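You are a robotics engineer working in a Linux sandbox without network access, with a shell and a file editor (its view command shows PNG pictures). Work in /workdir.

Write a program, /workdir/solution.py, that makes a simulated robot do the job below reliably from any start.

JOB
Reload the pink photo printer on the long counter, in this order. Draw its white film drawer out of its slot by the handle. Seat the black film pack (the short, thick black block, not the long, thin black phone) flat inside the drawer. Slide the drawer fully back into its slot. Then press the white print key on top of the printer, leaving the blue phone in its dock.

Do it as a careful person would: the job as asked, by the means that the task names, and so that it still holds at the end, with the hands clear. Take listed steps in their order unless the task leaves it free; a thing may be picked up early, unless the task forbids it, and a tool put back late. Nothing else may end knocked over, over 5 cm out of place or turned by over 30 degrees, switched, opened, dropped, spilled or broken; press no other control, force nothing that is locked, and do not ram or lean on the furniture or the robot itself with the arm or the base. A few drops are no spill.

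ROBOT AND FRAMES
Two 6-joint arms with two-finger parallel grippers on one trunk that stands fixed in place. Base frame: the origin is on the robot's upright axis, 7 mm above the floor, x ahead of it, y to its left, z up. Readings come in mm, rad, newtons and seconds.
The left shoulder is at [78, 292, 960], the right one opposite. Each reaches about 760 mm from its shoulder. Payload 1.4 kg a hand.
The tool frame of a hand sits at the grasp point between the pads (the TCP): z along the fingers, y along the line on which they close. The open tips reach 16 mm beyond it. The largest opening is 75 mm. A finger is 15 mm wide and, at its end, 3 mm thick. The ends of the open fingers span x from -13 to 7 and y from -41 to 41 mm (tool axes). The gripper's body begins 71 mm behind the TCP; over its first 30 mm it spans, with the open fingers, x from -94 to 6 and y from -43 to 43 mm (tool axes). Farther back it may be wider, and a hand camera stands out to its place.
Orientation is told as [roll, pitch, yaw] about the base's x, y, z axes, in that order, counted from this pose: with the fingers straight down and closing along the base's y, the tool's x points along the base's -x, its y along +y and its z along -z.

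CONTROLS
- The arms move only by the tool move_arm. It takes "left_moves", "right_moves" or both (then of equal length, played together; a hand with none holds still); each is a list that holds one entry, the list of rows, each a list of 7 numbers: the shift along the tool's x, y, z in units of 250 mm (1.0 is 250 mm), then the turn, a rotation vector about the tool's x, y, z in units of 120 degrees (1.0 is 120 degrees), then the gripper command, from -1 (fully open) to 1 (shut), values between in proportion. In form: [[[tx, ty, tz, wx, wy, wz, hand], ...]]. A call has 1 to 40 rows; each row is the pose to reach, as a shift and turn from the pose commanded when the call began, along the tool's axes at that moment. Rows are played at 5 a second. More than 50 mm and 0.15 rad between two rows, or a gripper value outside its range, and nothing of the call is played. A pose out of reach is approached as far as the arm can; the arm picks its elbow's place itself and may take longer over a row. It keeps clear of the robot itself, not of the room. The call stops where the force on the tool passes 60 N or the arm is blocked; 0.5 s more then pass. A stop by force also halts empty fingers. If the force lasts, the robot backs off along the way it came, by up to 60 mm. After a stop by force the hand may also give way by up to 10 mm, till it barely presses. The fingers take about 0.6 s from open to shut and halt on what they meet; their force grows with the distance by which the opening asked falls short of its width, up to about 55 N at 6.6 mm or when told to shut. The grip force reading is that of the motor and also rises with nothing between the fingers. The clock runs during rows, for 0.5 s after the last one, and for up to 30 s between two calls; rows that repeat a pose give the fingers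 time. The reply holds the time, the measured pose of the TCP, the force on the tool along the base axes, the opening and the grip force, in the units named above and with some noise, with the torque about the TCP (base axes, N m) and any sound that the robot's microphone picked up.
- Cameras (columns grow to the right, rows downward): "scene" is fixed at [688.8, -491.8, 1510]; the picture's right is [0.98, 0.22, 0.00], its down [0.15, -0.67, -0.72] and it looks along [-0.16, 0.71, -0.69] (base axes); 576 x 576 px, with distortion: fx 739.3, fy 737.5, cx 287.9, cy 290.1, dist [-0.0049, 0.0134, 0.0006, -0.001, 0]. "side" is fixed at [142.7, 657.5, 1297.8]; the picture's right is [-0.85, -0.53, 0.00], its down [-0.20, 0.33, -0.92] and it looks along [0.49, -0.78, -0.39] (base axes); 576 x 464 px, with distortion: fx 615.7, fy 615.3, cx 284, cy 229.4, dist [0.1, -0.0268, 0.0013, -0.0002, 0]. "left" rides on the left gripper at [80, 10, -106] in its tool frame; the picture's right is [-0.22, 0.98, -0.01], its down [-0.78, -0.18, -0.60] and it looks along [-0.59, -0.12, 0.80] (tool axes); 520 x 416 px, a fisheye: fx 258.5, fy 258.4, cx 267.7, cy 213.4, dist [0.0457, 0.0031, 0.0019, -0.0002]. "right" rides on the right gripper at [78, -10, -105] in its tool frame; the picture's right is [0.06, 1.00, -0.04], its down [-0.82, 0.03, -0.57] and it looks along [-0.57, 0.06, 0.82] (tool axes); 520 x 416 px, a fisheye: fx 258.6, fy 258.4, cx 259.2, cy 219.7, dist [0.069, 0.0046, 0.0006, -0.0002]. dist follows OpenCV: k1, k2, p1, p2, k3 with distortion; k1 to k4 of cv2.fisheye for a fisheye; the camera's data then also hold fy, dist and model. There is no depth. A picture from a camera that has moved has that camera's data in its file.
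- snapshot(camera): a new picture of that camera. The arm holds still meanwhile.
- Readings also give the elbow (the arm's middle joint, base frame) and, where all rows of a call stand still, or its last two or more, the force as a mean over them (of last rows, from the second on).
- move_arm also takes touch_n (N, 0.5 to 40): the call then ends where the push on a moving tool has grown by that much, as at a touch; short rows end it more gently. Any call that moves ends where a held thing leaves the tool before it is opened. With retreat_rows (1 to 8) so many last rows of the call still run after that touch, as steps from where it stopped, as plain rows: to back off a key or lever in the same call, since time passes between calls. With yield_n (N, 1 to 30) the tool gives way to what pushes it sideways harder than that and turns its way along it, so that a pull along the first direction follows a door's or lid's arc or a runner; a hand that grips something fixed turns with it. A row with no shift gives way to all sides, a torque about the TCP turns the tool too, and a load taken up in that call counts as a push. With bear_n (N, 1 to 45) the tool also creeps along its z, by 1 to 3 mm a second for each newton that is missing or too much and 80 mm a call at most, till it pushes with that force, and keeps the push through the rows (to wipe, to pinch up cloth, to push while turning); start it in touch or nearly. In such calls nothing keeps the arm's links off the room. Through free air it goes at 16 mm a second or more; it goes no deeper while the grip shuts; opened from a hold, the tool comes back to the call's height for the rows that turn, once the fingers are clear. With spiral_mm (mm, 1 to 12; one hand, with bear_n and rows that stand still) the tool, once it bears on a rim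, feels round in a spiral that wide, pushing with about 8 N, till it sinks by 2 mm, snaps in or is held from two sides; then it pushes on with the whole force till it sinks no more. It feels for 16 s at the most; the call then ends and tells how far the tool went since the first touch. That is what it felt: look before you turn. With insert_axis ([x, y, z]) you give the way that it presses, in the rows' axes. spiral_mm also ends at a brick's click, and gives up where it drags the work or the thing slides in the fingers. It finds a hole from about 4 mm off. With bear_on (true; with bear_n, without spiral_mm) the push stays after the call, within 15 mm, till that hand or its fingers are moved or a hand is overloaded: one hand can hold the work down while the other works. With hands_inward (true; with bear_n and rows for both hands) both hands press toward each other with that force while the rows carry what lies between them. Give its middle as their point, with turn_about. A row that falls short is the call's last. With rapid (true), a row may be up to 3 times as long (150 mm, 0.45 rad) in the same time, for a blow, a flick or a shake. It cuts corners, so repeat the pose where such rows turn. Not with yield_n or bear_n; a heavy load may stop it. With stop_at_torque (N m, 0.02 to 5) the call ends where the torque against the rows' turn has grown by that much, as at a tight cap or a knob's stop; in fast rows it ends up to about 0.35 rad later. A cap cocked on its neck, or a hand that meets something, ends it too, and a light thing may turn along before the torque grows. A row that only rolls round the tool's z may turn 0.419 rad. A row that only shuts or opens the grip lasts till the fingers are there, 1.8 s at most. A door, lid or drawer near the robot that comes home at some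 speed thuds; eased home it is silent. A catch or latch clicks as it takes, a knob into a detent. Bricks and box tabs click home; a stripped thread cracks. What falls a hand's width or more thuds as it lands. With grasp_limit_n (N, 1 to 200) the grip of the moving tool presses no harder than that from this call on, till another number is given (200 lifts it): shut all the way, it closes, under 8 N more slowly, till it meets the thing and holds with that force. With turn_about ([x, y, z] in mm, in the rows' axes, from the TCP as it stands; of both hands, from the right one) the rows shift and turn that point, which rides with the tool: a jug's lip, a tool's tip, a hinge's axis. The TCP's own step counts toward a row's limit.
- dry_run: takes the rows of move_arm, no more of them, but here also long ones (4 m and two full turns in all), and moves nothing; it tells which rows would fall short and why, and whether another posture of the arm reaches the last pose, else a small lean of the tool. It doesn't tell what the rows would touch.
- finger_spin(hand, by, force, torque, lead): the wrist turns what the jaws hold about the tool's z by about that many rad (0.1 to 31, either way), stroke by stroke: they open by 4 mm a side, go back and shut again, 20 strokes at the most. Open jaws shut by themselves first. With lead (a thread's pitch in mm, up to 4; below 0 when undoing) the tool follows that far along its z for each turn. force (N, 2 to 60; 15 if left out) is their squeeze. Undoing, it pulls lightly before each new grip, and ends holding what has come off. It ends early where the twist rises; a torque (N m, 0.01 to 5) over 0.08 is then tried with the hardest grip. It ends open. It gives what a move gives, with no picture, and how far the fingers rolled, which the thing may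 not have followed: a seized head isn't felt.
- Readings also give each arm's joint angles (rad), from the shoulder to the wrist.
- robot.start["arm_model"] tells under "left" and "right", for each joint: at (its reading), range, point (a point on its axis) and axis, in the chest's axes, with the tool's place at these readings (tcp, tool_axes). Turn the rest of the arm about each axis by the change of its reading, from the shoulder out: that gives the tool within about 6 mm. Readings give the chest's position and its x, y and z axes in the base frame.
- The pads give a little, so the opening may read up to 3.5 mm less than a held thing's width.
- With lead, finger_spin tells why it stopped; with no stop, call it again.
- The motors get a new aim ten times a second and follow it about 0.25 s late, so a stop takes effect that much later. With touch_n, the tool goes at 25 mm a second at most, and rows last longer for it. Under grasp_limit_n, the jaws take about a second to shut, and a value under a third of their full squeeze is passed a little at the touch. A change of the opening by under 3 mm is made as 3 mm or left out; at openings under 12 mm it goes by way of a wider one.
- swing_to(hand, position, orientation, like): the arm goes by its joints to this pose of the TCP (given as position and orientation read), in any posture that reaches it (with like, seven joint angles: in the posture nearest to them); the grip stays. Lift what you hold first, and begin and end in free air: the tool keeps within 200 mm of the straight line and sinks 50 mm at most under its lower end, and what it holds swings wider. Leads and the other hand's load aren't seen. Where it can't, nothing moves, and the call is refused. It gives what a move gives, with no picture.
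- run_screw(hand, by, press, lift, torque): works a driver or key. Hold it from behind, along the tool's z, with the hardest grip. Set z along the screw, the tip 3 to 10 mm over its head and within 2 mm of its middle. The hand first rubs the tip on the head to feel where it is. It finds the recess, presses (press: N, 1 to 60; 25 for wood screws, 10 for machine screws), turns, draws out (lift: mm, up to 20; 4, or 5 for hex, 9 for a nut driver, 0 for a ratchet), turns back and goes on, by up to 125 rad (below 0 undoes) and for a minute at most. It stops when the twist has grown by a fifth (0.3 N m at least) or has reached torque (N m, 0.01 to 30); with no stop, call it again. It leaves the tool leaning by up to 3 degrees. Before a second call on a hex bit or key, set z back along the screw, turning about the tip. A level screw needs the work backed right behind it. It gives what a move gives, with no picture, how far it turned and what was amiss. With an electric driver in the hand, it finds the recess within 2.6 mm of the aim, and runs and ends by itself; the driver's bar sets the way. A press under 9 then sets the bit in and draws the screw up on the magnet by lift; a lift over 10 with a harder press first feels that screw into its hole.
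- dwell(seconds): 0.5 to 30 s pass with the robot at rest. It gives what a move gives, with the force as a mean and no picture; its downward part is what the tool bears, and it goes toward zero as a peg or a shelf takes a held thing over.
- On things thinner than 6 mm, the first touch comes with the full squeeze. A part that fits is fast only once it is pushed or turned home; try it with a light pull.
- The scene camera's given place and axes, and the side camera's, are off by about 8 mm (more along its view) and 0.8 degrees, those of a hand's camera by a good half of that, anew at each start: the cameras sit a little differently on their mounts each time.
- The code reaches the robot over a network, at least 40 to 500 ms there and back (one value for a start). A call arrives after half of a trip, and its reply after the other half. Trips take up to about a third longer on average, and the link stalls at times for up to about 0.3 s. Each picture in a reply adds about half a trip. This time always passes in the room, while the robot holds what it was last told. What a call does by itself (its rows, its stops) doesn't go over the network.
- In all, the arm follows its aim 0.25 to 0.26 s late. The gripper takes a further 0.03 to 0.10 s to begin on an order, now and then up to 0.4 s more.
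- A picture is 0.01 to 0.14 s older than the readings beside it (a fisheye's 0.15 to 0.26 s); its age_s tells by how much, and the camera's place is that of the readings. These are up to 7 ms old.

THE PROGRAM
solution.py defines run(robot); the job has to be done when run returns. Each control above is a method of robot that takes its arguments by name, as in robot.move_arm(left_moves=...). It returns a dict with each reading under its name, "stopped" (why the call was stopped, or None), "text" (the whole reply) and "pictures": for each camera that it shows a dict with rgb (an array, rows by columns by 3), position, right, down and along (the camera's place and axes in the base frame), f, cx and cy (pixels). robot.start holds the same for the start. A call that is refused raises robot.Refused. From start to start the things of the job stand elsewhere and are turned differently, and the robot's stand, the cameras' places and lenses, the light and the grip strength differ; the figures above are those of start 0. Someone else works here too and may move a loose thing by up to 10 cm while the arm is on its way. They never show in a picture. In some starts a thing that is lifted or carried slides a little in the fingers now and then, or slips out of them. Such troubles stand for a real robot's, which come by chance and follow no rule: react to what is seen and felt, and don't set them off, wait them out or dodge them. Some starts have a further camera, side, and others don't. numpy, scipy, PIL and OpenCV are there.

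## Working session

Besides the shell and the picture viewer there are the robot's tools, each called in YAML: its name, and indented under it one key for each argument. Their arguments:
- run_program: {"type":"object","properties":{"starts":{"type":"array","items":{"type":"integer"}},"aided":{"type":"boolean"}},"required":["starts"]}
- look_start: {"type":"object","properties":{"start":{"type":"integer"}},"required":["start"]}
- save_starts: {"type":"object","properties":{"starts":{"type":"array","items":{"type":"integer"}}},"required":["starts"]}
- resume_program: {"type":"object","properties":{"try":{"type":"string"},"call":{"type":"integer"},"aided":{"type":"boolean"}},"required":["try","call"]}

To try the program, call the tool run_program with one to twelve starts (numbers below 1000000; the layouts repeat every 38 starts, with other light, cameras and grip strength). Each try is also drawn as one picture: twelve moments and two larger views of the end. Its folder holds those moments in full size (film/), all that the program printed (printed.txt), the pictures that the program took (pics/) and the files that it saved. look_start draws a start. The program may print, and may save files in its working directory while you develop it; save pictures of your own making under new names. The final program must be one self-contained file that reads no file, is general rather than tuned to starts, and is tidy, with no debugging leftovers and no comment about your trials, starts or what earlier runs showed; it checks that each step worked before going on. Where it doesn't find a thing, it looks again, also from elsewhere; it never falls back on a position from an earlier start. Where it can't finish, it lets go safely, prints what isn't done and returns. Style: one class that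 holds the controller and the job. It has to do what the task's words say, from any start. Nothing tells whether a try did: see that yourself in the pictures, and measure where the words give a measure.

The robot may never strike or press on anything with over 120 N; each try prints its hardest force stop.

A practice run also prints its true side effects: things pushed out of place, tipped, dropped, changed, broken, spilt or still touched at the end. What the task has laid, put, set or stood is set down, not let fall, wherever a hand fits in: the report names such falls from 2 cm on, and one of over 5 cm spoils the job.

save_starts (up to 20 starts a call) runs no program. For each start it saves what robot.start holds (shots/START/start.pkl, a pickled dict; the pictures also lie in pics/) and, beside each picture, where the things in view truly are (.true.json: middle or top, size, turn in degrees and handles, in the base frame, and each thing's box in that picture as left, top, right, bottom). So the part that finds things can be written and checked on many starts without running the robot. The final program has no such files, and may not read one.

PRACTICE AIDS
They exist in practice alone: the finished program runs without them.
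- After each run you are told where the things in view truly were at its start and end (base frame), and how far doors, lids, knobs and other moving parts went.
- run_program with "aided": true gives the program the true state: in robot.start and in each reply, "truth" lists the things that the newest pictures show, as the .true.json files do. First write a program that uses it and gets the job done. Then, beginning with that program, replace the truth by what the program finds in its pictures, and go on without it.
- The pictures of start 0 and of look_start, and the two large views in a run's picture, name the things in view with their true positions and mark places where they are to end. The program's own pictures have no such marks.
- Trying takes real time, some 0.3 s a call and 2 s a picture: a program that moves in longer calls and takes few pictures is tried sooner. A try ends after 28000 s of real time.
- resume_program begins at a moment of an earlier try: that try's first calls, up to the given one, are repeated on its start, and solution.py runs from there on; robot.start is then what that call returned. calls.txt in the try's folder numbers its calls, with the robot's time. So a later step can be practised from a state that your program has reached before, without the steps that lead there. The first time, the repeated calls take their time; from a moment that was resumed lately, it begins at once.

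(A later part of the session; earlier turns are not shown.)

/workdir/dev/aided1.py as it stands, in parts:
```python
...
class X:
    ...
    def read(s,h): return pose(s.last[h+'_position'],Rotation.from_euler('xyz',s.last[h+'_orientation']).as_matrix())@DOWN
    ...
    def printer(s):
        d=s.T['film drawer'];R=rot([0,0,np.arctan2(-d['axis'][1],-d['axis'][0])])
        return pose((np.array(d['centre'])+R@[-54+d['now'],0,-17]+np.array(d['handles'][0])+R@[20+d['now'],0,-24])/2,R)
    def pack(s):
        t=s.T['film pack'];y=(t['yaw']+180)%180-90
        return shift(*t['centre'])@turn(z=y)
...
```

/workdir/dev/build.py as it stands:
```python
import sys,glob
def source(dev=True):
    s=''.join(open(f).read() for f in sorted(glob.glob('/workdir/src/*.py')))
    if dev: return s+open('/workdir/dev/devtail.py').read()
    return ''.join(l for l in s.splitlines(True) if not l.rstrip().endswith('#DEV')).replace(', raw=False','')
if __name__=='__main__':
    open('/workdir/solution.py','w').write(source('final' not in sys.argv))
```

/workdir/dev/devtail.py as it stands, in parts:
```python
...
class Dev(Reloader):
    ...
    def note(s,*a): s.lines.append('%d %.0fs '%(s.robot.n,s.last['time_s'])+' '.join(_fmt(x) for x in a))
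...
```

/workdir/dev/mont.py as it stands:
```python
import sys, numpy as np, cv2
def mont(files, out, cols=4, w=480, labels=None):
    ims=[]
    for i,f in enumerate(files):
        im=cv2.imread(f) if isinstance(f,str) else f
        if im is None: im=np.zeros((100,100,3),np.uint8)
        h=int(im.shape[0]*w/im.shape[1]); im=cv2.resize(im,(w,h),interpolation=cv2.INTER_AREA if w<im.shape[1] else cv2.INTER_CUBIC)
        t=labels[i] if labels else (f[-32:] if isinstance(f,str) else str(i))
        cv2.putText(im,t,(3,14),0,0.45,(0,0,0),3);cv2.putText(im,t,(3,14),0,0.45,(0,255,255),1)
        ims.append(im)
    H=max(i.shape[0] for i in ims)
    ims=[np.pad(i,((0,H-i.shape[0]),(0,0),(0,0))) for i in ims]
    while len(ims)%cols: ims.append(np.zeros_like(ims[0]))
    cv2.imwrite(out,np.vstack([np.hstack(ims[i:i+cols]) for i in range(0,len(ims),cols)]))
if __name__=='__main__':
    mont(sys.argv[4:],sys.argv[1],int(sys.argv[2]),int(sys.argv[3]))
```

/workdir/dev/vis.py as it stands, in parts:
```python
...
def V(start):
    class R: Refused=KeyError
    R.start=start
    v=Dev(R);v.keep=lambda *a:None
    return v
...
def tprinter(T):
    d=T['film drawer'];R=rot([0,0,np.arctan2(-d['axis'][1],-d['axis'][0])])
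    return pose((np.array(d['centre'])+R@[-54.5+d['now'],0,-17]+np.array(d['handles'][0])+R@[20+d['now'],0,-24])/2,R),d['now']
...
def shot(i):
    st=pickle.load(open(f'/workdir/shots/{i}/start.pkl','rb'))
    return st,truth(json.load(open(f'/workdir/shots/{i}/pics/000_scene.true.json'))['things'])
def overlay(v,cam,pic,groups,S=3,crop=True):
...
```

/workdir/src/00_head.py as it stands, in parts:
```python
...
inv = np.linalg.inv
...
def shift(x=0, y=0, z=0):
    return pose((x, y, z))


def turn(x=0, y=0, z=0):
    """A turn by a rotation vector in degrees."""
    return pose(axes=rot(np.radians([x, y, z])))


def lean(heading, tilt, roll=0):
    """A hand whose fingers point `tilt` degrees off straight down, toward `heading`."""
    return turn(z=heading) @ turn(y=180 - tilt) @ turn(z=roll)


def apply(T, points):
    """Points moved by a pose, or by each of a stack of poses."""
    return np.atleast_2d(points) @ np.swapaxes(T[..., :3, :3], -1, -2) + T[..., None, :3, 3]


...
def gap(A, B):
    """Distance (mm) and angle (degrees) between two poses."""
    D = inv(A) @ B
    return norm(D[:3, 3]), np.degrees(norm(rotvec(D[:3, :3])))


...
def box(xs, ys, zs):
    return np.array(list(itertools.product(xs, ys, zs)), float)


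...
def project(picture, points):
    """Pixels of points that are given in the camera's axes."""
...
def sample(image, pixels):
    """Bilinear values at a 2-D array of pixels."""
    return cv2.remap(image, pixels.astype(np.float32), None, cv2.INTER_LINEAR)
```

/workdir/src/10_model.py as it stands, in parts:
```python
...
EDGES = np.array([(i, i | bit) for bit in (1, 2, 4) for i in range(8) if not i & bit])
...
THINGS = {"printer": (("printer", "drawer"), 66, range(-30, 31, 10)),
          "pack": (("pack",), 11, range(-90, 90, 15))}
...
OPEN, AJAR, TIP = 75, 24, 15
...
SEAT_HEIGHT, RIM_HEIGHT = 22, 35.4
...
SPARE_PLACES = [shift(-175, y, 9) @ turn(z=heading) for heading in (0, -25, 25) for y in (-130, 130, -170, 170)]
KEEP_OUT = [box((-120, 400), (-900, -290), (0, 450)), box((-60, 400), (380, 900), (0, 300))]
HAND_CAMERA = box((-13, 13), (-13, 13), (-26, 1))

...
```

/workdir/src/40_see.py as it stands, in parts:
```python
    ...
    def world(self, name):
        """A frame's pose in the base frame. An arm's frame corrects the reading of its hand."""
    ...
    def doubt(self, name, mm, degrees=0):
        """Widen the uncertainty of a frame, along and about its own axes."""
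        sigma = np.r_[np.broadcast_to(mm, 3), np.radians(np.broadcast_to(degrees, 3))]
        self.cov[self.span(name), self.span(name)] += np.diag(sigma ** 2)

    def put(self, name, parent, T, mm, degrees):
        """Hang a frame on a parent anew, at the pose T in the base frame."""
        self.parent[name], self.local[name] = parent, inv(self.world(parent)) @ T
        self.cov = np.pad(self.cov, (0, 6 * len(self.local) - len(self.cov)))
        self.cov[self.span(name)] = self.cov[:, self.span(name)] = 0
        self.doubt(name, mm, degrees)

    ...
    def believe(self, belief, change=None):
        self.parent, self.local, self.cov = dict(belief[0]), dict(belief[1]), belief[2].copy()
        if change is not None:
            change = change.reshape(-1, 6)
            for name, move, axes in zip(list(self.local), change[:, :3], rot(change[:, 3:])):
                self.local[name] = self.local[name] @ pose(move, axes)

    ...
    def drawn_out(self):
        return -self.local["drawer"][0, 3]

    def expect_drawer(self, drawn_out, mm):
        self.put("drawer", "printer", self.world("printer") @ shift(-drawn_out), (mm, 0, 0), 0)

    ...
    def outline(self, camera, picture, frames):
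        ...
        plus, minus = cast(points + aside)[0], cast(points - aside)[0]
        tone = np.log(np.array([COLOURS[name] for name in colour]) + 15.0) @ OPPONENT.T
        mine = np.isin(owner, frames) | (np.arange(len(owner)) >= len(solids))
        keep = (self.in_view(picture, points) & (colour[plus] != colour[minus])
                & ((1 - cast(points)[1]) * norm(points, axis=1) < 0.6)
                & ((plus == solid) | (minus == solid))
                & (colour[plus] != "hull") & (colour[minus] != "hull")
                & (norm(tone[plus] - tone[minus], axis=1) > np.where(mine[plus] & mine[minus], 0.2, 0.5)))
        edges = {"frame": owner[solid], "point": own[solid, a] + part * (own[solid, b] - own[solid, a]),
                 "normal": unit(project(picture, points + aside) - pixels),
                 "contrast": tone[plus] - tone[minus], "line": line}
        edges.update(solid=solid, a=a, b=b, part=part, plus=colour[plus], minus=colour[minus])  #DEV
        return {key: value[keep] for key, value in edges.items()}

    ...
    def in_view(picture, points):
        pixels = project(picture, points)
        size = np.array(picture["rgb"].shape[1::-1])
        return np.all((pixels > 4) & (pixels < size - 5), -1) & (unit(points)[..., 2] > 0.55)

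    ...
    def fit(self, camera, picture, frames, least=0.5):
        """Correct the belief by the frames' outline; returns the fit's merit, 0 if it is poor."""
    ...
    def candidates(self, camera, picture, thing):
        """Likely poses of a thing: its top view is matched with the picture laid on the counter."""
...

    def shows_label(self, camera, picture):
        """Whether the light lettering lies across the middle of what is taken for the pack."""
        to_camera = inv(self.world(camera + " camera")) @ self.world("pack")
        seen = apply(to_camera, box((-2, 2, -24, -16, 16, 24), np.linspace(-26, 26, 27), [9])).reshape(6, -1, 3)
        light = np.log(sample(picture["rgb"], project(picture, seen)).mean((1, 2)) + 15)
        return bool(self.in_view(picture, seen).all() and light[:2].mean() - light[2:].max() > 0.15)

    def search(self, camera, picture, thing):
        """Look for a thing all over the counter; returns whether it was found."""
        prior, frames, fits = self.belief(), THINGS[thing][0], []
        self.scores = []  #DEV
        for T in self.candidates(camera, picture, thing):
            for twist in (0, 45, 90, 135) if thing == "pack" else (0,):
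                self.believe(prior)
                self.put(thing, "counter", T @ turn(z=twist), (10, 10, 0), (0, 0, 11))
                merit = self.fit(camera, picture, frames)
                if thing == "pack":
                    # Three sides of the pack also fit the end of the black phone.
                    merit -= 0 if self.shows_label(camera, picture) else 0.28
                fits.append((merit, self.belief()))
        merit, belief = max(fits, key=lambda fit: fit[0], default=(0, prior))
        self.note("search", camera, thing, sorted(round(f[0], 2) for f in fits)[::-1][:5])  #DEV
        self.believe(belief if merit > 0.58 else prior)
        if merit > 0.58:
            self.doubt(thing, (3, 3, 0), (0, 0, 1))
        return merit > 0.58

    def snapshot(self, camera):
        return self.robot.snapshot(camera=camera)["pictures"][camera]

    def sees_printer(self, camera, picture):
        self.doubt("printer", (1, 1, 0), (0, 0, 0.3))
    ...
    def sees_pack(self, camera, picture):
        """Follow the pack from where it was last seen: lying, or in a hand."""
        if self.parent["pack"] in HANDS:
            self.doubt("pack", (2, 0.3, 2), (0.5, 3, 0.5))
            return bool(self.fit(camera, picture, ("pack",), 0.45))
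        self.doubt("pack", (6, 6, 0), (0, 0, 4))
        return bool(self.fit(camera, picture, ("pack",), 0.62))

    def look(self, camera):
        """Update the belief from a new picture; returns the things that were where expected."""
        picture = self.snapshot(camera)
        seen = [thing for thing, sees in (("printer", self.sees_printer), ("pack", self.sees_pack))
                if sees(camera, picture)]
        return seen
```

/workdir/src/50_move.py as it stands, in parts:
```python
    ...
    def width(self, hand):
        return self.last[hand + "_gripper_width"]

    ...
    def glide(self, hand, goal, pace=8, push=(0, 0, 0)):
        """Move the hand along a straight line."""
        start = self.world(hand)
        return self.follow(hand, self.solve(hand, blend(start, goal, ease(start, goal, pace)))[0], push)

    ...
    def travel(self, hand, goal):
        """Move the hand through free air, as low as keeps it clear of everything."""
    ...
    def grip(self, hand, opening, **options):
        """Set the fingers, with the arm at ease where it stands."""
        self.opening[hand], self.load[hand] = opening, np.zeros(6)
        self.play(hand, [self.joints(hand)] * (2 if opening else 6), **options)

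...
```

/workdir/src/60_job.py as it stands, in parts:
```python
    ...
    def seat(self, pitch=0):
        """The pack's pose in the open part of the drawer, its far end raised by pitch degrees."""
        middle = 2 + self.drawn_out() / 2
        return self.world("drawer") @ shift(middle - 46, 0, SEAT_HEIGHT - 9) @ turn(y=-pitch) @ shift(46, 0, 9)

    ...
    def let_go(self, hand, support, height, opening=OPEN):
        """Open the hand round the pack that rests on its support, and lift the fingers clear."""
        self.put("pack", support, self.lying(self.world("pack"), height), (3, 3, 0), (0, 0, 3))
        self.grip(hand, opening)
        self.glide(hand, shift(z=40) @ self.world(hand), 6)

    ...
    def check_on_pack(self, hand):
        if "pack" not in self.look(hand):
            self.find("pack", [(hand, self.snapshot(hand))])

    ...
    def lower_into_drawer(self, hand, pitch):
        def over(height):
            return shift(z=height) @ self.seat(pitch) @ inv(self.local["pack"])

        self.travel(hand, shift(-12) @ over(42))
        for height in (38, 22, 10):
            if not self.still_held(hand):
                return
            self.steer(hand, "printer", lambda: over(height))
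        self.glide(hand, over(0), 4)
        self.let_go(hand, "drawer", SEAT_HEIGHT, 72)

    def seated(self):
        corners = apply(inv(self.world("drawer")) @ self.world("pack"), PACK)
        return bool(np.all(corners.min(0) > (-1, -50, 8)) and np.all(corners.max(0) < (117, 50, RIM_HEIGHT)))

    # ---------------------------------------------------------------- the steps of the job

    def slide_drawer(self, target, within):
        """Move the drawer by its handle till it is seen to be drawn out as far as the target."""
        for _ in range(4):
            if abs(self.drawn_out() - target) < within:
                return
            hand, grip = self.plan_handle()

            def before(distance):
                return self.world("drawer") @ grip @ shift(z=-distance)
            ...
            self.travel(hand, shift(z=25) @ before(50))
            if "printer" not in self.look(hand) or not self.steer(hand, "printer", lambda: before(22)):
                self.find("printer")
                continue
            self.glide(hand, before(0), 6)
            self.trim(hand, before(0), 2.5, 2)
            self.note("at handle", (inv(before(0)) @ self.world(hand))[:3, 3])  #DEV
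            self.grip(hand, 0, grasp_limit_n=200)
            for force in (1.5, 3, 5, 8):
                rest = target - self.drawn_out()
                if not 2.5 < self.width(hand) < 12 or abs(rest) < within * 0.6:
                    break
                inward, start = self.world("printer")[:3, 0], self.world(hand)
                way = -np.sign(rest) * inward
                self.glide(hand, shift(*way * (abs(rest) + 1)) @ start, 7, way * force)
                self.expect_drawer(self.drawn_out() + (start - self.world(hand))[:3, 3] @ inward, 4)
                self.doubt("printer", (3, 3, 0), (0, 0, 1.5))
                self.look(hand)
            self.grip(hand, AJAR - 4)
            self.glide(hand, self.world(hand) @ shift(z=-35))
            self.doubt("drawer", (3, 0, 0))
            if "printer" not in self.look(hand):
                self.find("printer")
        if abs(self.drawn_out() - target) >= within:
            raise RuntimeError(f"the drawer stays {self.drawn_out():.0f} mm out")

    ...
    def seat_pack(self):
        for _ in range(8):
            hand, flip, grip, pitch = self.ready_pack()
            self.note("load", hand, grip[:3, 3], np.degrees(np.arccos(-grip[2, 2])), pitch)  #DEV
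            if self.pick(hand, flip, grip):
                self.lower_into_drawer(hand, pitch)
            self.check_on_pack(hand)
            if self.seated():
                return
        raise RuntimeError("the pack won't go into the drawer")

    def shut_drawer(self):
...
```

```bash
cd /workdir && cat runs/008_start0/notes.txt | cut -c1-140; cat > dev/show.py <<'E'
from vis import *
def load(run):
    L=pickle.load(open(glob.glob(f'/workdir/runs/{run}/log.pkl')[0],'rb'));v=V(L['start']);return L,v
def pic(L,key):
    p=dict(L['pics'][key]);p['rgb']=cv2.imdecode(p['rgb'],1);return p
def restore(L,v,f,which='post'):
    v.last=f['last'];v.believe(f[which]);return pic(L,f['key'])
if __name__=='__main__':
    ims=[];lab=[];crop='full' not in sys.argv
    for a in sys.argv[1:]:
        if a=='full': continue
        if 'start' in a: L,v=load(a);run_=a;continue
        f=[f for f in L['fits'] if f['key'][0]==int(a)][-1];p=restore(L,v,f)
        ims.append(overlay(v,f['key'][1],p,[('printer','drawer'),('pack',)],crop=crop));lab.append('%s %s %s'%(run_,a,f['key'][1]))
    mont(ims,'/workdir/view/a.png',min(3,len(ims)),560,lab)
E
```

```text
0 0s   fit left left OK 0.58 111
0 0s   fit right right OK 0.59 107
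0 0s search scene printer [0.89 0 0]
0 0s   found True P [710.8 101.7 796.8 3.4] out -0.00 K counter [-715.6 -59.3 -1800.0] [0.00 0.00 -3.4]
0 0s   fit scene printer OK 0.90 422 P [711.3 102.1 797.5 3.4] out 0.00
0 0s search scene pack [0.88 0.86 -0.28 -0.28 -0.28]
0 0s   found True P [714.0 98.8 798.8 3.3] out -0.00 K counter [-134.9 -15.8 9.0] [0.00 0.00 74.1]
0 0s   fit scene printer OK 0.90 422 P [714.1 99.0 799.2 3.3] out -0.00
0 0s   fit side printer OK 0.93 304 P [718.1 96.5 803.0 3.1] out 0.00
0 0s travel right [490.0 -170.0 1010.0] [35]
2 5s   fit right right OK 0.60 102
2 5s   fit right printer OK 0.76 162 P [718.8 97.6 801.2 3.1] out 0.00 arm [-3.4 -3.9 6.6]
2 5s   fit right pack OK 0.84 40 K counter [-137.6 -22.0 9.0] [0.00 0.00 74.7]
2 5s travel left [490.0 170.0 1010.0] [159]
4 8s   fit left left OK 0.61 111
4 8s   fit left printer OK 0.85 245 P [720.0 97.3 800.4 3.0] out 0.00 arm [-6.7 3.4 1.2]
4 8s   fit left pack OK 0.83 54 K counter [-136.2 -15.0 9.0] [0.00 0.00 73.2]
4 8s ready 67.4 0.79 True
4 8s transfer 3.3 right [-12.0 0.00 14.6] 45.6
4 8s travel left [340.0 410.0 1010.0] [138]
5 13s travel right [578.3 48.3 888.3] [11]
7 17s   fit right printer OK 0.80 305 P [720.1 96.6 799.8 3.0] out -0.00 arm [-4.1 -5.1 3.9]
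7 17s   fit right pack NO 0.08 90 K counter [-136.3 -15.0 9.0] [-0.00 0.00 73.2]
8 17s   fit right printer OK 0.80 304 P [720.2 96.2 799.8 3.0] out 0.00 arm [-4.3 -5.0 4.0]
8 17s   fit right pack NO 0.08 99 K counter [-136.3 -14.7 9.0] [0.00 -0.00 73.2]
9 17s   fit right printer OK 0.81 305 P [720.1 96.1 799.8 3.0] out 0.00 arm [-4.2 -4.9 3.9]
9 17s search right pack [0 -0.28 -0.28 -0.28 -0.28]
9 17s   found False P [720.1 96.1 799.8 3.0] out 0.00 K counter [-136.2 -14.6 9.0] [-0.00 0.00 73.2]
10 17s   fit scene printer OK 0.89 421 P [719.7 96.6 799.9 3.0] out 0.00
10 17s search scene pack [0.78 0.76 -0.28 -0.28 -0.28]
10 17s   found True P [720.6 94.7 800.0 3.0] out 0.00 K counter [-86.4 -58.6 9.0] [0.00 -0.00 72.8]
10 17s ready 111.7 0.79 True
10 17s transfer 77.3 right [-25.0 0.00 14.6] 45.6
10 17s touch 0.16
10 17s travel right [340.0 -410.0 1010.0] [-50 -50 -52 -51 -45]
11 28s travel left [630.1 35.0 885.7] [6]
13 35s   fit left printer OK 0.87 223 P [720.6 94.6 800.0 3.0] out 0.00 arm [-6.0 7.9 1.6]
13 35s   fit left pack OK 0.90 115 K counter [-87.9 -58.4 9.0] [0.00 -0.00 72.4]
14 38s     glide left [628.4 34.8 845.8] err [-0.58 0.83 -0.60] 0.11 q 0.84 w 0.00
15 38s   fit left printer OK 0.80 169 P [720.4 94.3 800.0 3.0] out 0.00 arm [-6.4 8.6 3.1]
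15 38s   fit left pack OK 0.85 98 K counter [-88.3 -58.5 9.0] [0.00 -0.00 72.8]
15 38s steer [2.2 0.11]
16 40s     glide left [627.9 34.5 830.8] err [-0.76 0.66 4.2] 0.52 q 0.87 w 0.00
17 41s     glide left [627.9 34.5 830.8] err [-0.76 0.96 3.2] 0.20 q 0.85 w 0.00
18 46s     glide left [545.4 -40.9 830.8] err [5.6 0.06 4.5] 1.4 q 1.1 w 0.00
19 48s     grip left 0 w 0.00 moved [1.7 1.5 1.2]
20 50s     glide left [545.4 -40.9 885.8] err [-0.49 1.3 -4.3] 0.20 q 0.98 w 0.00
21 50s   fit left pack OK 0.88 97 K counter [-166.4 -128.6 9.0] [0.00 -0.00 72.1]
21 50s ready 61.7 0.79 False
21 50s transfer 0.17 right [0.00 0.00 10.6] 35.0
21 50s travel left [340.0 410.0 1010.0] [21]
22 59s travel right [556.4 -57.6 884.7] [-35 -35 -36 -38 -31]
24 66s   fit right printer OK 0.75 183 P [719.6 94.0 800.0 3.1] out 0.00 arm [-3.8 -5.2 2.0]
24 66s   fit right pack OK 0.75 97 K counter [-164.0 -137.9 9.0] [0.00 -0.00 74.0]
25 68s     glide right [562.0 -51.9 846.7] err [-2.0 -0.49 -3.0] 0.48 q 0.82 w 74.9
26 69s     trim 1 err [-0.24 0.01 -0.90] 0.33
27 69s   fit right printer OK 0.65 107 P [718.9 94.2 800.1 2.8] out 0.00 arm [-7.6 -12.9 6.2]
27 69s   fit right pack OK 0.86 115 K counter [-165.4 -141.4 9.0] [0.00 -0.00 74.5]
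27 69s steer [2.0 0.25]
28 71s     glide right [560.5 -54.8 819.7] err [0.87 0.43 0.11] 0.21 q 0.85 w 74.9
28 71s at pack [0.61 -0.75 0.11]
29 74s     grip right 0 w 63.4 moved [0.20 -0.60 0.60]
30 75s     glide right [561.6 -55.0 848.4] err [-0.40 0.50 -2.0] 0.42 q 0.76 w 63.4
30 75s travel right [551.8 -44.9 842.4] [-13 -13 0]
32 80s   fit right printer OK 0.67 100 P [718.8 94.0 800.1 2.9] out 0.00 arm [-8.1 -8.7 9.0]
32 80s   fit right pack OK 0.61 106 K right [-172.9 -123.1 30.3] [0.70 -0.20 -0.30]
33 82s     glide right [552.2 -45.2 819.1] err [-0.05 0.60 1.1] 0.32 q 1.2 w 63.4
34 84s     grip right 75 w 74.9 moved [-0.20 0.30 0.30]
35 86s     glide right [552.0 -44.3 860.5] err [0.30 -0.50 -2.6] 0.25 q 1.1 w 74.9
36 86s   fit right printer OK 0.76 131 P [718.8 93.7 800.1 3.0] out 0.00 arm [-8.2 -5.7 5.7]
36 86s   fit right pack OK 0.85 112 K counter [-175.2 -126.4 9.0] [0.00 0.00 0.00]
36 86s ready 0.79 0.79 False
36 86s travel right [340.0 -410.0 1010.0] [-16 -14 -13 -16 -20]
37 92s travel left [660.0 108.2 887.9] [16]
39 99s   fit left printer OK 0.85 387 P [718.8 92.8 800.1 3.0] out 0.00 arm [-7.8 4.5 1.9]
39 99s   fit left pack OK 0.97 27 K counter [-176.2 -120.4 9.0] [0.00 0.00 -0.90]
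40 101s     glide left [678.8 99.8 843.8] err [-0.24 1.3 -0.12] 0.46 q 1.1 w 24.0
41 101s   fit left printer OK 0.85 374 P [718.7 92.5 800.1 3.1] out 0.00 arm [-7.5 4.2 1.9]
41 101s steer [1.3 0.30]
42 103s     glide left [693.5 93.5 828.9] err [0.03 0.49 -0.19] 0.07 q 0.95 w 24.0
42 103s at handle [0.52 -0.09 0.00]
43 105s     grip left 0 w 6.2 moved [0.00 0.20 0.10]
44 109s     glide left [582.7 88.2 828.8] err [0.54 -0.15 -0.80] 0.73 q 1.7 w 6.0
45 109s   fit left printer OK 0.86 334 P [718.8 92.4 800.1 3.2] out 110.6 arm [-7.8 4.4 2.1]
46 111s     grip left 20 w 20.2 moved [0.30 0.90 -0.40]
47 113s     glide left [559.6 99.4 851.4] err [-2.9 1.1 -3.9] 0.76 q 1.8 w 20.2
48 113s   fit left printer OK 0.91 306 P [718.9 92.5 800.1 3.1] out 110.5 arm [-8.0 3.6 2.2]
48 113s   fit left pack OK 0.92 22 K counter [-178.5 -118.9 9.0] [0.00 0.00 -2.5]
48 113s ready 0.79 0.79 False
48 113s load left [-15.0 0.00 9.6] 46.0 0
48 113s travel left [517.4 -36.6 883.8] [-14 4]
50 119s   fit left printer OK 0.83 199 P [719.0 92.1 800.1 3.0] out 110.3 arm [-4.5 5.3 0.54]
50 119s   fit left pack OK 0.89 87 K counter [-173.6 -118.5 9.0] [0.00 0.00 -0.90]
51 121s     glide left [536.6 -36.6 845.8] err [0.98 -1.0 1.8] 0.58 q 1.2 w 74.9
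52 123s     trim 1 err [0.98 0.57 1.2] 0.41
53 123s   fit left printer OK 0.76 147 P [718.7 91.7 800.1 3.2] out 110.1 arm [-6.7 1.6 1.4]
53 123s   fit left pack OK 0.85 102 K counter [-173.5 -118.6 9.0] [0.00 0.00 -1.2]
53 123s steer [1.9 0.39]
54 125s     glide left [537.1 -37.1 818.7] err [0.11 -0.21 -0.99] 0.32 q 1.2 w 74.9
54 125s at pack [0.10 -0.21 -0.99]
55 127s     grip left 0 w 63.4 moved [-0.40 0.40 0.00]
56 129s     glide left [536.9 -36.9 845.7] err [0.80 -0.30 0.10] 0.11 q 1.2 w 63.4
56 129s travel left [638.5 87.8 872.7] [-22 -6 -2]
58 133s     glide left [650.5 87.8 868.7] err [-0.08 0.82 2.3] 0.15 q 0.87 w 63.4
60 136s     trim 2 err [0.72 -0.08 0.20] 0.19
61 136s   fit left printer OK 0.80 220 P [718.8 91.8 800.1 3.2] out 110.2 arm [-8.9 -1.2 2.6]
61 136s   fit left pack OK 0.85 92 K left [-54.6 -1.9 61.3] [0.50 0.50 0.50]
62 138s     trim 1 err [0.05 0.54 -0.26] 1.1
63 138s   fit left printer OK 0.76 220 P [719.0 91.6 800.1 3.2] out 110.2 arm [-9.2 -0.98 2.9]
63 138s   fit left pack OK 0.78 93 K left [-53.6 1.3 60.3] [0.80 0.20 1.0]
63 138s steer [1.1 1.3]
64 139s     glide left [651.2 87.5 851.4] err [-1.0 1.9 -3.0] 0.31 q 0.92 w 63.4
66 142s     trim 2 err [0.96 0.40 1.2] 0.26
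67 142s   fit left printer OK 0.81 228 P [718.9 91.6 800.0 3.2] out 110.2 arm [-8.7 -0.74 2.8]
67 142s   fit left pack OK 0.75 88 K left [-51.6 0.53 45.4] [-0.30 -0.90 -0.20]
67 142s steer [2.0 0.93]
68 144s     glide left [651.2 87.5 839.3] err [1.6 -0.91 3.9] 0.61 q 0.89 w 63.4
69 145s     trim 1 err [0.18 0.19 -1.2] 0.27
70 145s   fit left printer OK 0.81 258 P [718.8 91.3 800.1 3.2] out 110.1 arm [-8.3 0.50 3.2]
70 145s steer [2.0 0.14]
71 147s     glide left [651.2 87.2 829.3] err [1.3 -0.05 2.5] 0.31 q 0.89 w 63.4
72 148s     grip left 72 w 72.2 moved [0.60 -0.30 -0.20]
73 150s     glide left [653.1 86.8 871.6] err [-0.40 1.0 -3.6] 0.34 q 0.81 w 72.2
74 150s   fit left printer OK 0.75 416 P [718.9 91.4 800.1 3.2] out 109.9 arm [-8.4 0.26 1.6]
74 150s   fit left pack NO 0.44 54 K drawer [58.4 -0.12 22.0] [0.00 0.00 0.10]
75 150s   fit left printer OK 0.73 391 P [718.9 91.4 800.1 3.3] out 109.9 arm [-8.3 0.28 1.7]
75 150s search left pack [-0.28 -0.28 -0.28 -0.28 -0.28]
75 150s   found False P [718.9 91.4 800.1 3.3] out 109.9 K drawer [58.4 -0.12 22.0] [0.00 0.00 0.10]
76 150s   fit scene printer OK 0.91 445 P [719.1 92.5 799.9 2.9] out 109.6
76 150s search scene pack [-0.28 -0.28 -0.28 -0.28 -0.28]
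76 150s   found False P [719.1 92.5 799.9 2.9] out 109.6 K drawer [58.4 -0.12 22.0] [0.00 0.00 0.10]
77 150s   fit side printer OK 0.88 308 P [719.0 93.1 799.8 2.8] out 109.7
77 150s search side pack [-0.28 -0.28 -0.28 -0.28 -0.28]
77 150s   found False P [719.0 93.1 799.8 2.8] out 109.7 K drawer [58.4 -0.12 22.0] [0.00 0.00 0.10]
77 150s travel left [490.0 170.0 1010.0] [3]
79 156s   fit left printer OK 0.86 260 P [718.8 93.2 799.8 2.7] out 109.8 arm [-6.9 -0.58 1.7]
79 156s search left pack [-0.28 -0.28 -0.28 -0.28 -0.28]
79 156s   found False P [718.8 93.2 799.8 2.7] out 109.8 K drawer [58.4 -0.12 22.0] [0.00 0.00 0.10]
80 156s   fit scene printer OK 0.90 480 P [719.1 92.8 799.7 2.7] out 109.6
80 156s search scene pack [-0.28 -0.28 -0.28 -0.28 -0.28]
80 156s   found False P [719.1 92.8 799.7 2.7] out 109.6 K drawer [58.4 -0.12 22.0] [0.00 0.00 0.10]
80 156s travel left [340.0 410.0 1010.0] [135]
81 161s travel right [490.0 -170.0 1010.0] [34]
83 164s   fit right printer OK 0.74 201 P [719.0 92.5 799.7 2.8] out 109.6 arm [-4.3 -0.83 9.8]
83 164s search right pack [0.43 0.34 -0.28 -0.28 -0.28]
83 164s   found False P [719.0 92.5 799.7 2.8] out 109.6 K drawer [58.4 -0.12 22.0] [0.00 0.00 0.10]
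84 164s   fit scene printer OK 0.91 480 P [719.0 92.5 799.7 2.8] out 109.5
84 164s search scene pack [-0.28 -0.28 -0.28 -0.28 -0.28]
84 164s   found False P [719.0 92.5 799.7 2.8] out 109.5 K drawer [58.4 -0.12 22.0] [0.00 0.00 0.10]
84 164s travel right [340.0 -410.0 1010.0] [30]
85 170s travel left [540.0 30.0 1000.0] [113]
87 174s   fit left printer OK 0.83 337 P [719.0 92.4 799.7 2.8] out 109.5 arm [-6.5 4.2 3.1]
87 174s search left pack [0.24 0.23 0 -0.28 -0.28]
87 174s   found False P [719.0 92.4 799.7 2.8] out 109.5 K drawer [58.4 -0.12 22.0] [0.00 0.00 0.10]
88 174s   fit scene printer OK 0.90 480 P [719.0 92.5 799.7 2.8] out 109.5
88 174s search scene pack [-0.28 -0.28 -0.28 -0.28 -0.28]
88 174s   found False P [719.0 92.5 799.7 2.8] out 109.5 K drawer [58.4 -0.12 22.0] [0.00 0.00 0.10]
88 174s travel left [340.0 410.0 1010.0] [109]
89 180s travel right [540.0 -30.0 1000.0] [-18 -18 -18 -18 -18]
91 185s   fit right printer OK 0.78 300 P [719.0 92.4 799.6 2.8] out 109.5 arm [-6.2 1.5 4.7]
91 185s search right pack [-0.28 -0.28 -0.28 -0.28 -0.28]
91 185s   found False P [719.0 92.4 799.6 2.8] out 109.5 K drawer [58.4 -0.12 22.0] [0.00 0.00 0.10]
92 185s   fit scene printer OK 0.90 480 P [719.0 92.4 799.6 2.8] out 109.4
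92 185s search scene pack [-0.28 -0.28 -0.28 -0.28 -0.28]
92 185s   found False P [719.0 92.4 799.6 2.8] out 109.4 K drawer [58.4 -0.12 22.0] [0.00 0.00 0.10]
92 185s travel right [340.0 -410.0 1010.0] [-19 -19 -19 -19 -19]
93 191s travel left [450.0 230.0 1020.0] [158]
95 194s   fit left printer OK 0.86 211 P [719.0 92.5 799.6 2.7] out 109.5 arm [-4.4 1.9 1.8]
95 194s search left pack [-0.28 -0.28 -0.28 -0.28 -0.28]
95 194s   found False P [719.0 92.5 799.6 2.7] out 109.5 K drawer [58.4 -0.12 22.0] [0.00 0.00 0.10]
96 194s   fit scene printer OK 0.91 480 P [719.0 92.4 799.6 2.8] out 109.4
96 194s search scene pack [-0.28 -0.28 -0.28 -0.28 -0.28]
96 194s   found False P [719.0 92.4 799.6 2.8] out 109.4 K drawer [58.4 -0.12 22.0] [0.00 0.00 0.10]
96 194s travel left [340.0 410.0 1010.0] [156]
97 198s travel right [450.0 -230.0 1020.0] [80]
99 201s   fit right printer OK 0.75 207 P [719.0 92.4 799.6 2.8] out 109.4 arm [-6.1 2.1 4.9]
99 201s search right pack [0.33 0.30 -0.28 -0.28 -0.28]
99 201s   found False P [719.0 92.4 799.6 2.8] out 109.4 K drawer [58.4 -0.12 22.0] [0.00 0.00 0.10]
100 201s   fit scene printer OK 0.91 480 P [719.0 92.4 799.6 2.8] out 109.4
100 201s search scene pack [-0.28 -0.28 -0.28 -0.28 -0.28]
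100 201s   found False P [719.0 92.4 799.6 2.8] out 109.4 K drawer [58.4 -0.12 22.0] [0.00 0.00 0.10]
100 201s travel right [340.0 -410.0 1010.0] [79]
```

```bash
cd /workdir/dev && python3 show.py 008_start0 74 76 77 79 87 61 && cp ../view/a.png ../view/b.png && python3 - <<'E'
from vis import *
ims=[]
for i in list(range(20)):
    st,T=shot(i);P,s=tprinter(T);v=V(st)
    for c in ('scene','side'):
        p=st['pictures'][c];W=inv(v.world(c+' camera'))@P
        if not v.in_view(p,apply(W,[[0,-400,100],[-100,-300,0]])).all(): continue
        im=p['rgb'][...,::-1].copy()
        for a,b in EDGES:
            q=apply(W,np.linspace(KEEP_OUT[0][a],KEEP_OUT[0][b],40));q=project(p,q[v.in_view(p,q)])
            for x in q.astype(int): cv2.circle(im,tuple(x),1,(0,255,0),-1)
        ims.append(im)
mont(ims[:8],'../view/a.png',4,450)
E
```

```text
(no output)
```

View /workdir/view/b.png

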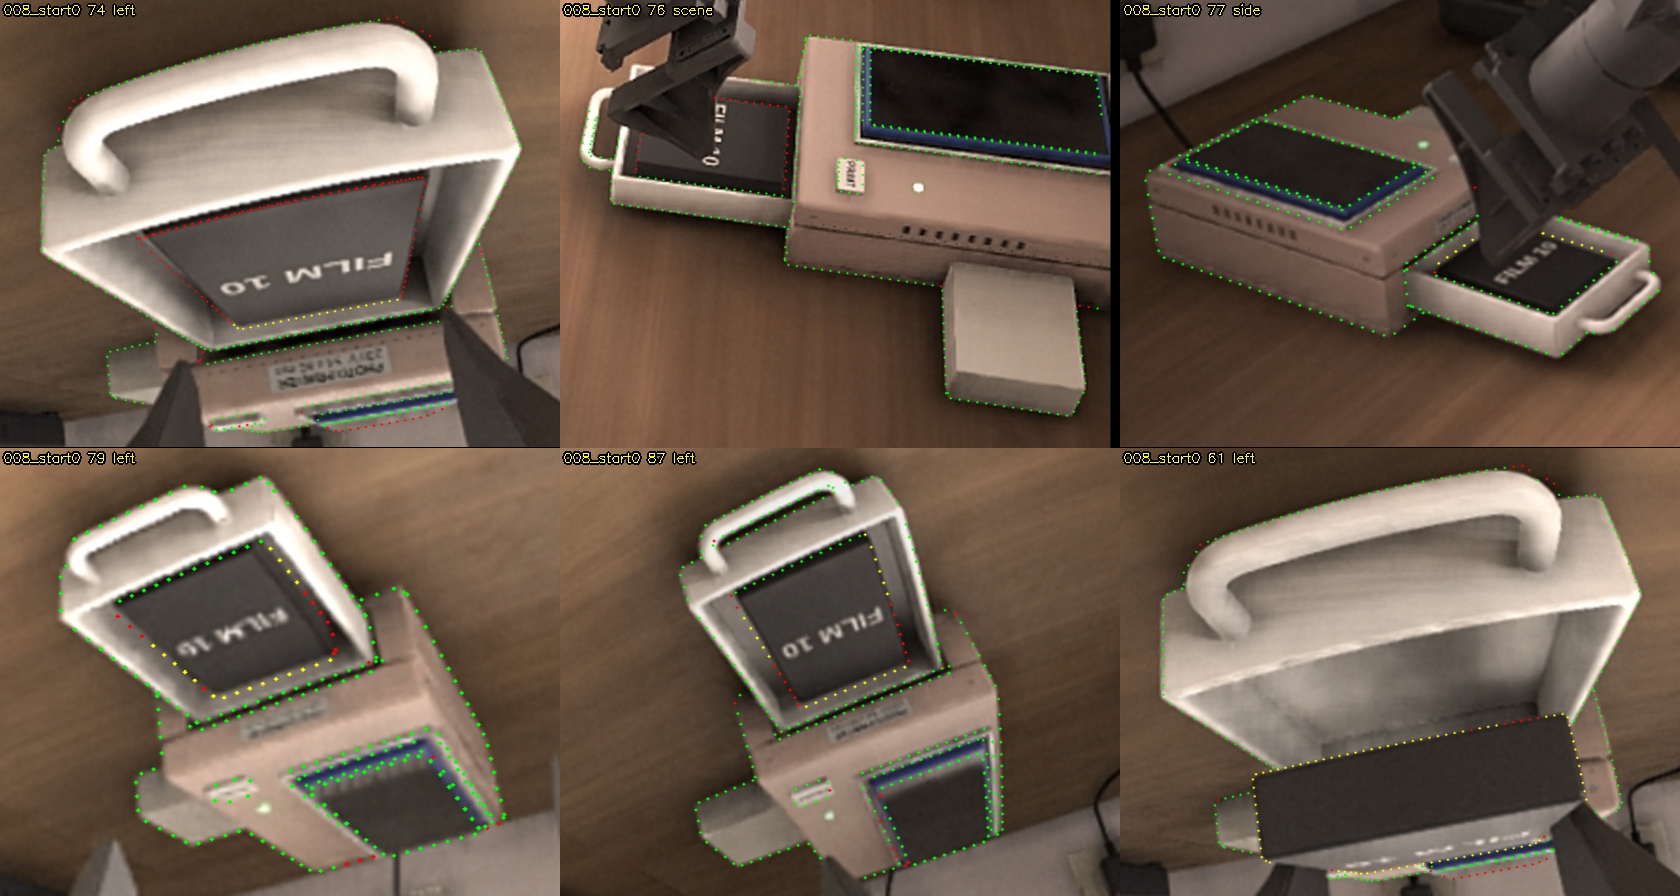

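View /workdir/view/a.png

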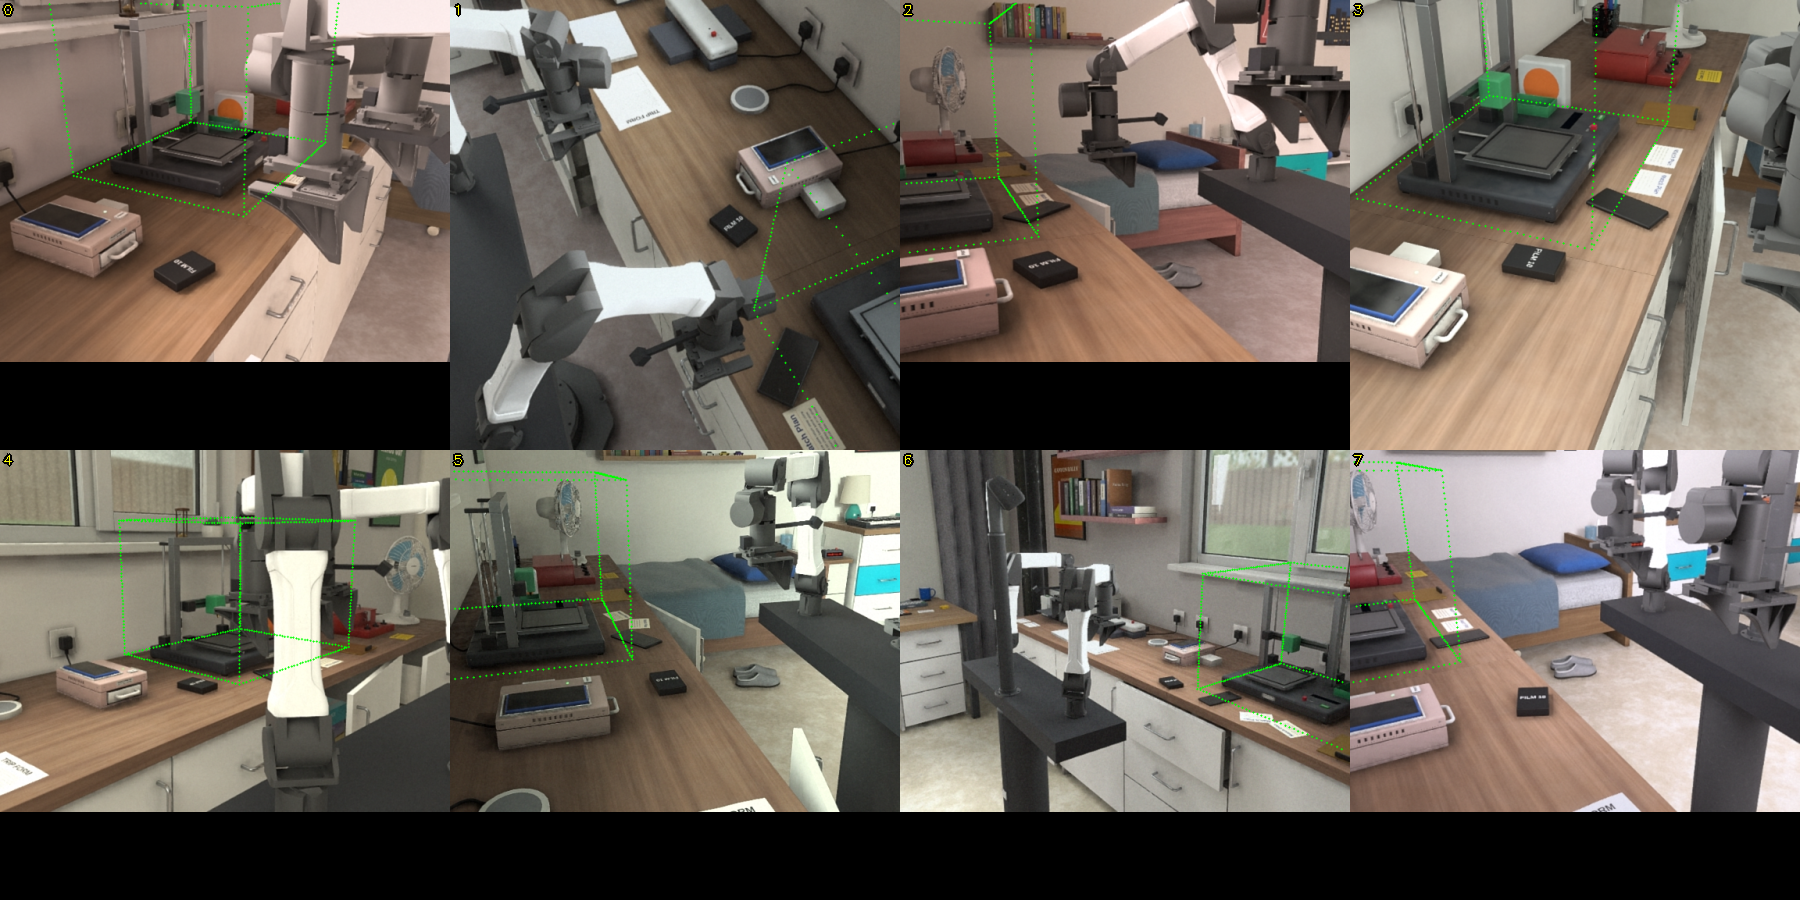

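```bash
cd /workdir && python3 - <<'E'
s=open('src/10_model.py').read()
s=s.replace('KEEP_OUT = [box((-120, 400), (-900, -290), (0, 450)), box((-60, 400), (380, 900), (0, 300))]','KEEP_OUT = [box((-60, 400), (-900, -330), (0, 100)), box((-40, 400), (380, 900), (0, 100))]')
s=s.replace('HAND_CAMERA = box((-13, 13), (-13, 13), (-26, 1))','''HAND_CAMERA = box((-15, 15), (-15, 15), (-26, 1))
# In the drawer's frame: the pack lying flat, and leaning on each of the four walls.
SEATED = shift(58, 0, SEAT_HEIGHT)
LEANING = [shift(35, 0, 35) @ turn(y=17), shift(66, 0, 34) @ turn(y=-15),
           shift(56, 24, 34) @ turn(x=24), shift(56, -24, 34) @ turn(x=-24)]''')
open('src/10_model.py','w').write(s)
s=open('src/40_see.py').read()
s=s.replace('''        edges = {"frame": owner[solid],''','''        in_shade = (owner[solid] == "pack") & ((owner[plus] == "drawer") | (owner[minus] == "drawer"))
        edges = {"frame": owner[solid],''')
s=s.replace('''"contrast": tone[plus] - tone[minus], "line": line}''','''"contrast": (tone[plus] - tone[minus]) * np.where(in_shade, 0.15, 1)[:, None], "line": line}''')
a=s.index('    def search(self');b=s.index('    def snapshot')
s=s[:a]+'''    def search(self, camera, picture, thing):
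        """Look for a thing all over the counter; returns whether it was found."""
        prior, fits = self.belief(), []
        self.scores = []  #DEV
        starts = [("counter", T @ turn(z=twist), (10, 10, 0), (0, 0, 11))
                  for T in self.candidates(camera, picture, thing)
                  for twist in ((0, 45, 90, 135) if thing == "pack" else (0,))]
        if thing == "pack" and self.drawn_out() > 80:
            starts.append(("drawer", self.world("drawer") @ SEATED, (5, 7, 0), (0, 0, 8)))
            starts += [("drawer", self.world("drawer") @ T, (10, 10, 3), (5, 5, 10)) for T in LEANING]
        for start in starts:
            self.believe(prior)
            self.put(thing, *start)
            merit = self.fit(camera, picture, THINGS[thing][0])
            # Three sides of the pack also fit the end of the black phone, which has no label.
            if thing == "pack" and not self.shows_label(camera, picture):
                merit -= 0.28
            fits.append((merit, self.belief()))
        merit, belief = max(fits, key=lambda fit: fit[0], default=(0, prior))
        self.note("search", camera, thing, sorted(round(f[0], 2) for f in fits)[::-1][:5], [f[0] for f in fits[-5:]])  #DEV
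        self.believe(belief if merit > 0.58 else prior)
        return merit > 0.58

'''+s[b:]
open('src/40_see.py','w').write(s)
s=open('src/60_job.py').read()
a=s.index('            for force in (1.5, 3, 5, 8):');b=s.index('            self.grip(hand, AJAR - 4)')
s=s[:a]+'''            self.stroke_drawer(hand, target, 0.6 * within)
'''+s[b:]
s=s.replace('''    def slide_drawer(self''','''    def stroke_drawer(self, hand, target, within):
        """Move the held handle in short strokes, watching that the printer itself stays put."""
        stood, force = self.world("printer"), 1.5
        while force < 9 and 2.5 < self.width(hand) < 12 and gap(stood, self.world("printer"))[0] < 10:
            rest = target - self.drawn_out()
            if abs(rest) < within:
                return
            inward, start = self.world("printer")[:3, 0], self.world(hand)
            way, length = -np.sign(rest) * inward, min(abs(rest) + 1, 40)
            self.glide(hand, shift(*way * length) @ start, 6, way * force)
            self.expect_drawer(self.drawn_out() + (start - self.world(hand))[:3, 3] @ inward, 4)
            self.doubt("printer", (3, 3, 0), (0, 0, 1.5))
            if "printer" not in self.look(hand):
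                return
            if abs(rest) - abs(target - self.drawn_out()) < 30:
                force += 2

    def slide_drawer(self''')
s=s.replace('''        self.let_go(hand, "drawer", SEAT_HEIGHT, 72)
''','''        self.let_go(hand, "drawer", SEAT_HEIGHT, 72)
        self.travel(hand, self.seat() @ shift(-50, 0, 100) @ lean(0, 38))
''')
open('src/60_job.py','w').write(s)
E
python3 dev/build.py; cd dev; python3 - <<'E'
from show import *
for r in ('008_start0','008_start14'):
    L,v=load(r);done=set()
    for f in L['fits']:
        if f['post'][0]['pack']=='drawer' and f['frames'][0]=='printer' and len(done)<9:
            done.add(f['key']);p=restore(L,v,f);c=f['key'][1];v.lines=[];v.sees_pack(c,p);a=v.lines[-1][10:] if v.lines else '';lab=v.shows_label(c,p)
            restore(L,v,f);v.search(c,p,'pack');print(f['key'],a,lab,v.lines[-2].split('] ')[-1])
E
```

```text
(74, 'left') it left pack OK 0.63 53 K drawer [55.5 -7.6 22.0] [0.00 0.00 -1.4] True [0 0.42 0.45 -0.28 0.23]
(75, 'left') it left pack OK 0.65 54 K drawer [55.1 -7.6 22.0] [0.00 0.00 -2.0] True [0.55 0.40 0.41 -0.28 -0.28]
(76, 'scene') it scene pack NO 0.58 29 K drawer [58.4 -0.12 22.0] [0.00 0.00 0.10] True [0.67 0.42 0.73 0.65 0.61]
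(77, 'side') it side pack OK 0.98 15 K drawer [55.9 2.4 22.0] [0.00 0.00 -0.80] True [0.87 0.52 0.71 0.81 0.74]
(79, 'left') it left pack OK 0.69 32 K drawer [52.7 5.4 22.0] [0.00 0.00 6.3] True [0.77 0.49 0.59 0.70 0.46]
(80, 'scene') it scene pack NO 0.55 58 K drawer [58.4 -0.12 22.0] [0.00 0.00 0.10] True [0.55 0.39 0.73 0.72 0.31]
(83, 'right') it right pack OK 0.84 24 K drawer [54.4 10.5 22.0] [0.00 0.00 -1.0] True [0.84 0.55 0.39 0.80 0.35]
(84, 'scene') it scene pack NO 0.56 57 K drawer [58.4 -0.12 22.0] [0.00 0.00 0.10] True [0.53 0.62 0.70 0.58 0.31]
(87, 'left') it left pack OK 0.85 35 K drawer [55.6 0.29 22.0] [0.00 0.00 -1.4] True [0.85 0.47 0.73 0.29 0.65]
(55, 'left') t left pack OK 0.80 36 K drawer [52.6 -0.88 22.0] [0.00 -0.00 1.1] True [0.79 0.43 0.25 -0.28 -0.28]
(56, 'left') t left pack OK 0.83 35 K drawer [51.9 -0.75 22.0] [0.00 -0.00 1.6] True [0.78 0.42 -0.28 0.30 0.23]
(57, 'scene') t scene pack NO 0.46 36 K drawer [57.3 0.03 22.0] [0.00 -0.00 0.20] False [-0.28 0.25 0.60 0.57 0.38]
(58, 'side') t side pack OK 0.69 20 K drawer [49.8 -5.7 22.0] [0.00 -0.00 2.4] True [0.65 0.48 0.60 -0.28 0.35]
(60, 'left') t left pack OK 0.67 17 K drawer [50.0 3.1 22.0] [0.00 -0.00 4.6] True [0.66 0.54 0.52 0.63 0.39]
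(61, 'scene') t scene pack OK 0.72 35 K drawer [50.5 7.4 22.0] [0.00 -0.00 0.50] True [0.65 0.79 0.69 0.63 0.58]
(64, 'right') it right pack OK 0.69 14 K drawer [52.0 8.8 22.0] [0.00 -0.00 -4.6] True [0.66 0.58 0.45 0.78 0.36]
(65, 'scene') it scene pack OK 0.73 36 K drawer [50.4 7.8 22.0] [0.00 -0.00 0.20] True [0.63 0.72 0.70 0.67 0.65]
(68, 'left') it left pack OK 0.65 28 K drawer [50.7 11.9 22.0] [0.00 -0.00 -0.20] True [0.65 0.48 0.43 0.58 0.63]
```

```bash
cd /workdir && python3 - <<'E'
s=open('src/40_see.py').read()
a=s.index('    def shows_label');b=s.index('    def search(self')
s=s[:a]+'''    def lightness(self, camera, picture, frame, points):
        """The logarithm of the brightness at rows of a frame's points."""
        seen = apply(inv(self.world(camera + " camera")) @ self.world(frame), points)
        return np.log(sample(picture["rgb"], project(picture, seen)).mean(-1) + 15)

    def shows_label(self, camera, picture):
        """Whether light lettering lies across the middle of what is taken for the pack."""
        strips = box((-2, 2, -24, -16, 16, 24), range(-26, 27, 2), [9]).reshape(6, -1, 3)
        light = self.lightness(camera, picture, "pack", strips).mean(1)
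        return light[:2].mean() - light[2:].max() > 0.12

    def shows_pack_seated(self, camera, picture):
        """Whether the drawer's middle is dark while nothing dark lies on its rims or the printer."""
        across, along = np.linspace(-42, 42, 15), np.linspace(8, 92, 15)
        rims = [np.r_[box([1.5 + d], across, [RIM_HEIGHT]), box(along, (-46.5 + d, 46.5 + d), [RIM_HEIGHT])]
                for d in (-1.5, 0, 1.5)]
        rim = np.percentile(self.lightness(camera, picture, "drawer", np.array(rims)).max(0), 8)
        face = np.percentile(self.lightness(camera, picture, "printer", box([0], across, [58])[None]), 25)
        middle = box(range(32, 90, 8), range(-14, 15, 7), [SEAT_HEIGHT + 9])[None]
        inside = np.percentile(self.lightness(camera, picture, "drawer", middle), 65)
        self.note("SEATED?", rim - inside, face - inside)  #DEV
        return rim - inside > 0.5 and face - inside > 0.2

'''+s[b:]
s=s.replace('''        self.doubt("pack", (6, 6, 0), (0, 0, 4))
        return bool(''','''        self.doubt("pack", (6, 6, 0), (0, 0, 4))
        return self.parent["pack"] == "counter" and bool(''')
open('src/40_see.py','w').write(s)
s=open('src/60_job.py').read()
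s=s.replace('''        self.travel(hand, self.seat() @ shift(-50, 0, 100) @ lean(0, 38))
''','')
a=s.index('    def seated(self)');b=s.index('    # ---------------------------------------------------------------- the steps')
s=s[:a]+'''    def seated(self, hand):
        """Look into the drawer from above and tell whether the pack lies flat in it."""
        self.travel(hand, self.seat() @ shift(-50, 0, 100) @ lean(0, 38))
        picture = self.snapshot(hand)
        return self.sees_printer(hand, picture) and self.shows_pack_seated(hand, picture)

'''+s[b:]
s=s.replace('''                self.lower_into_drawer(hand, pitch)
            self.check_on_pack(hand)
            if self.seated():
                return
''','''                self.lower_into_drawer(hand, pitch)
                if self.seated(hand):
                    self.put("pack", "drawer", self.seat(), 0, 0)
                    return
            self.check_on_pack(hand)
''')
open('src/60_job.py','w').write(s)
E
python3 dev/build.py
```

```text
(no output)
```

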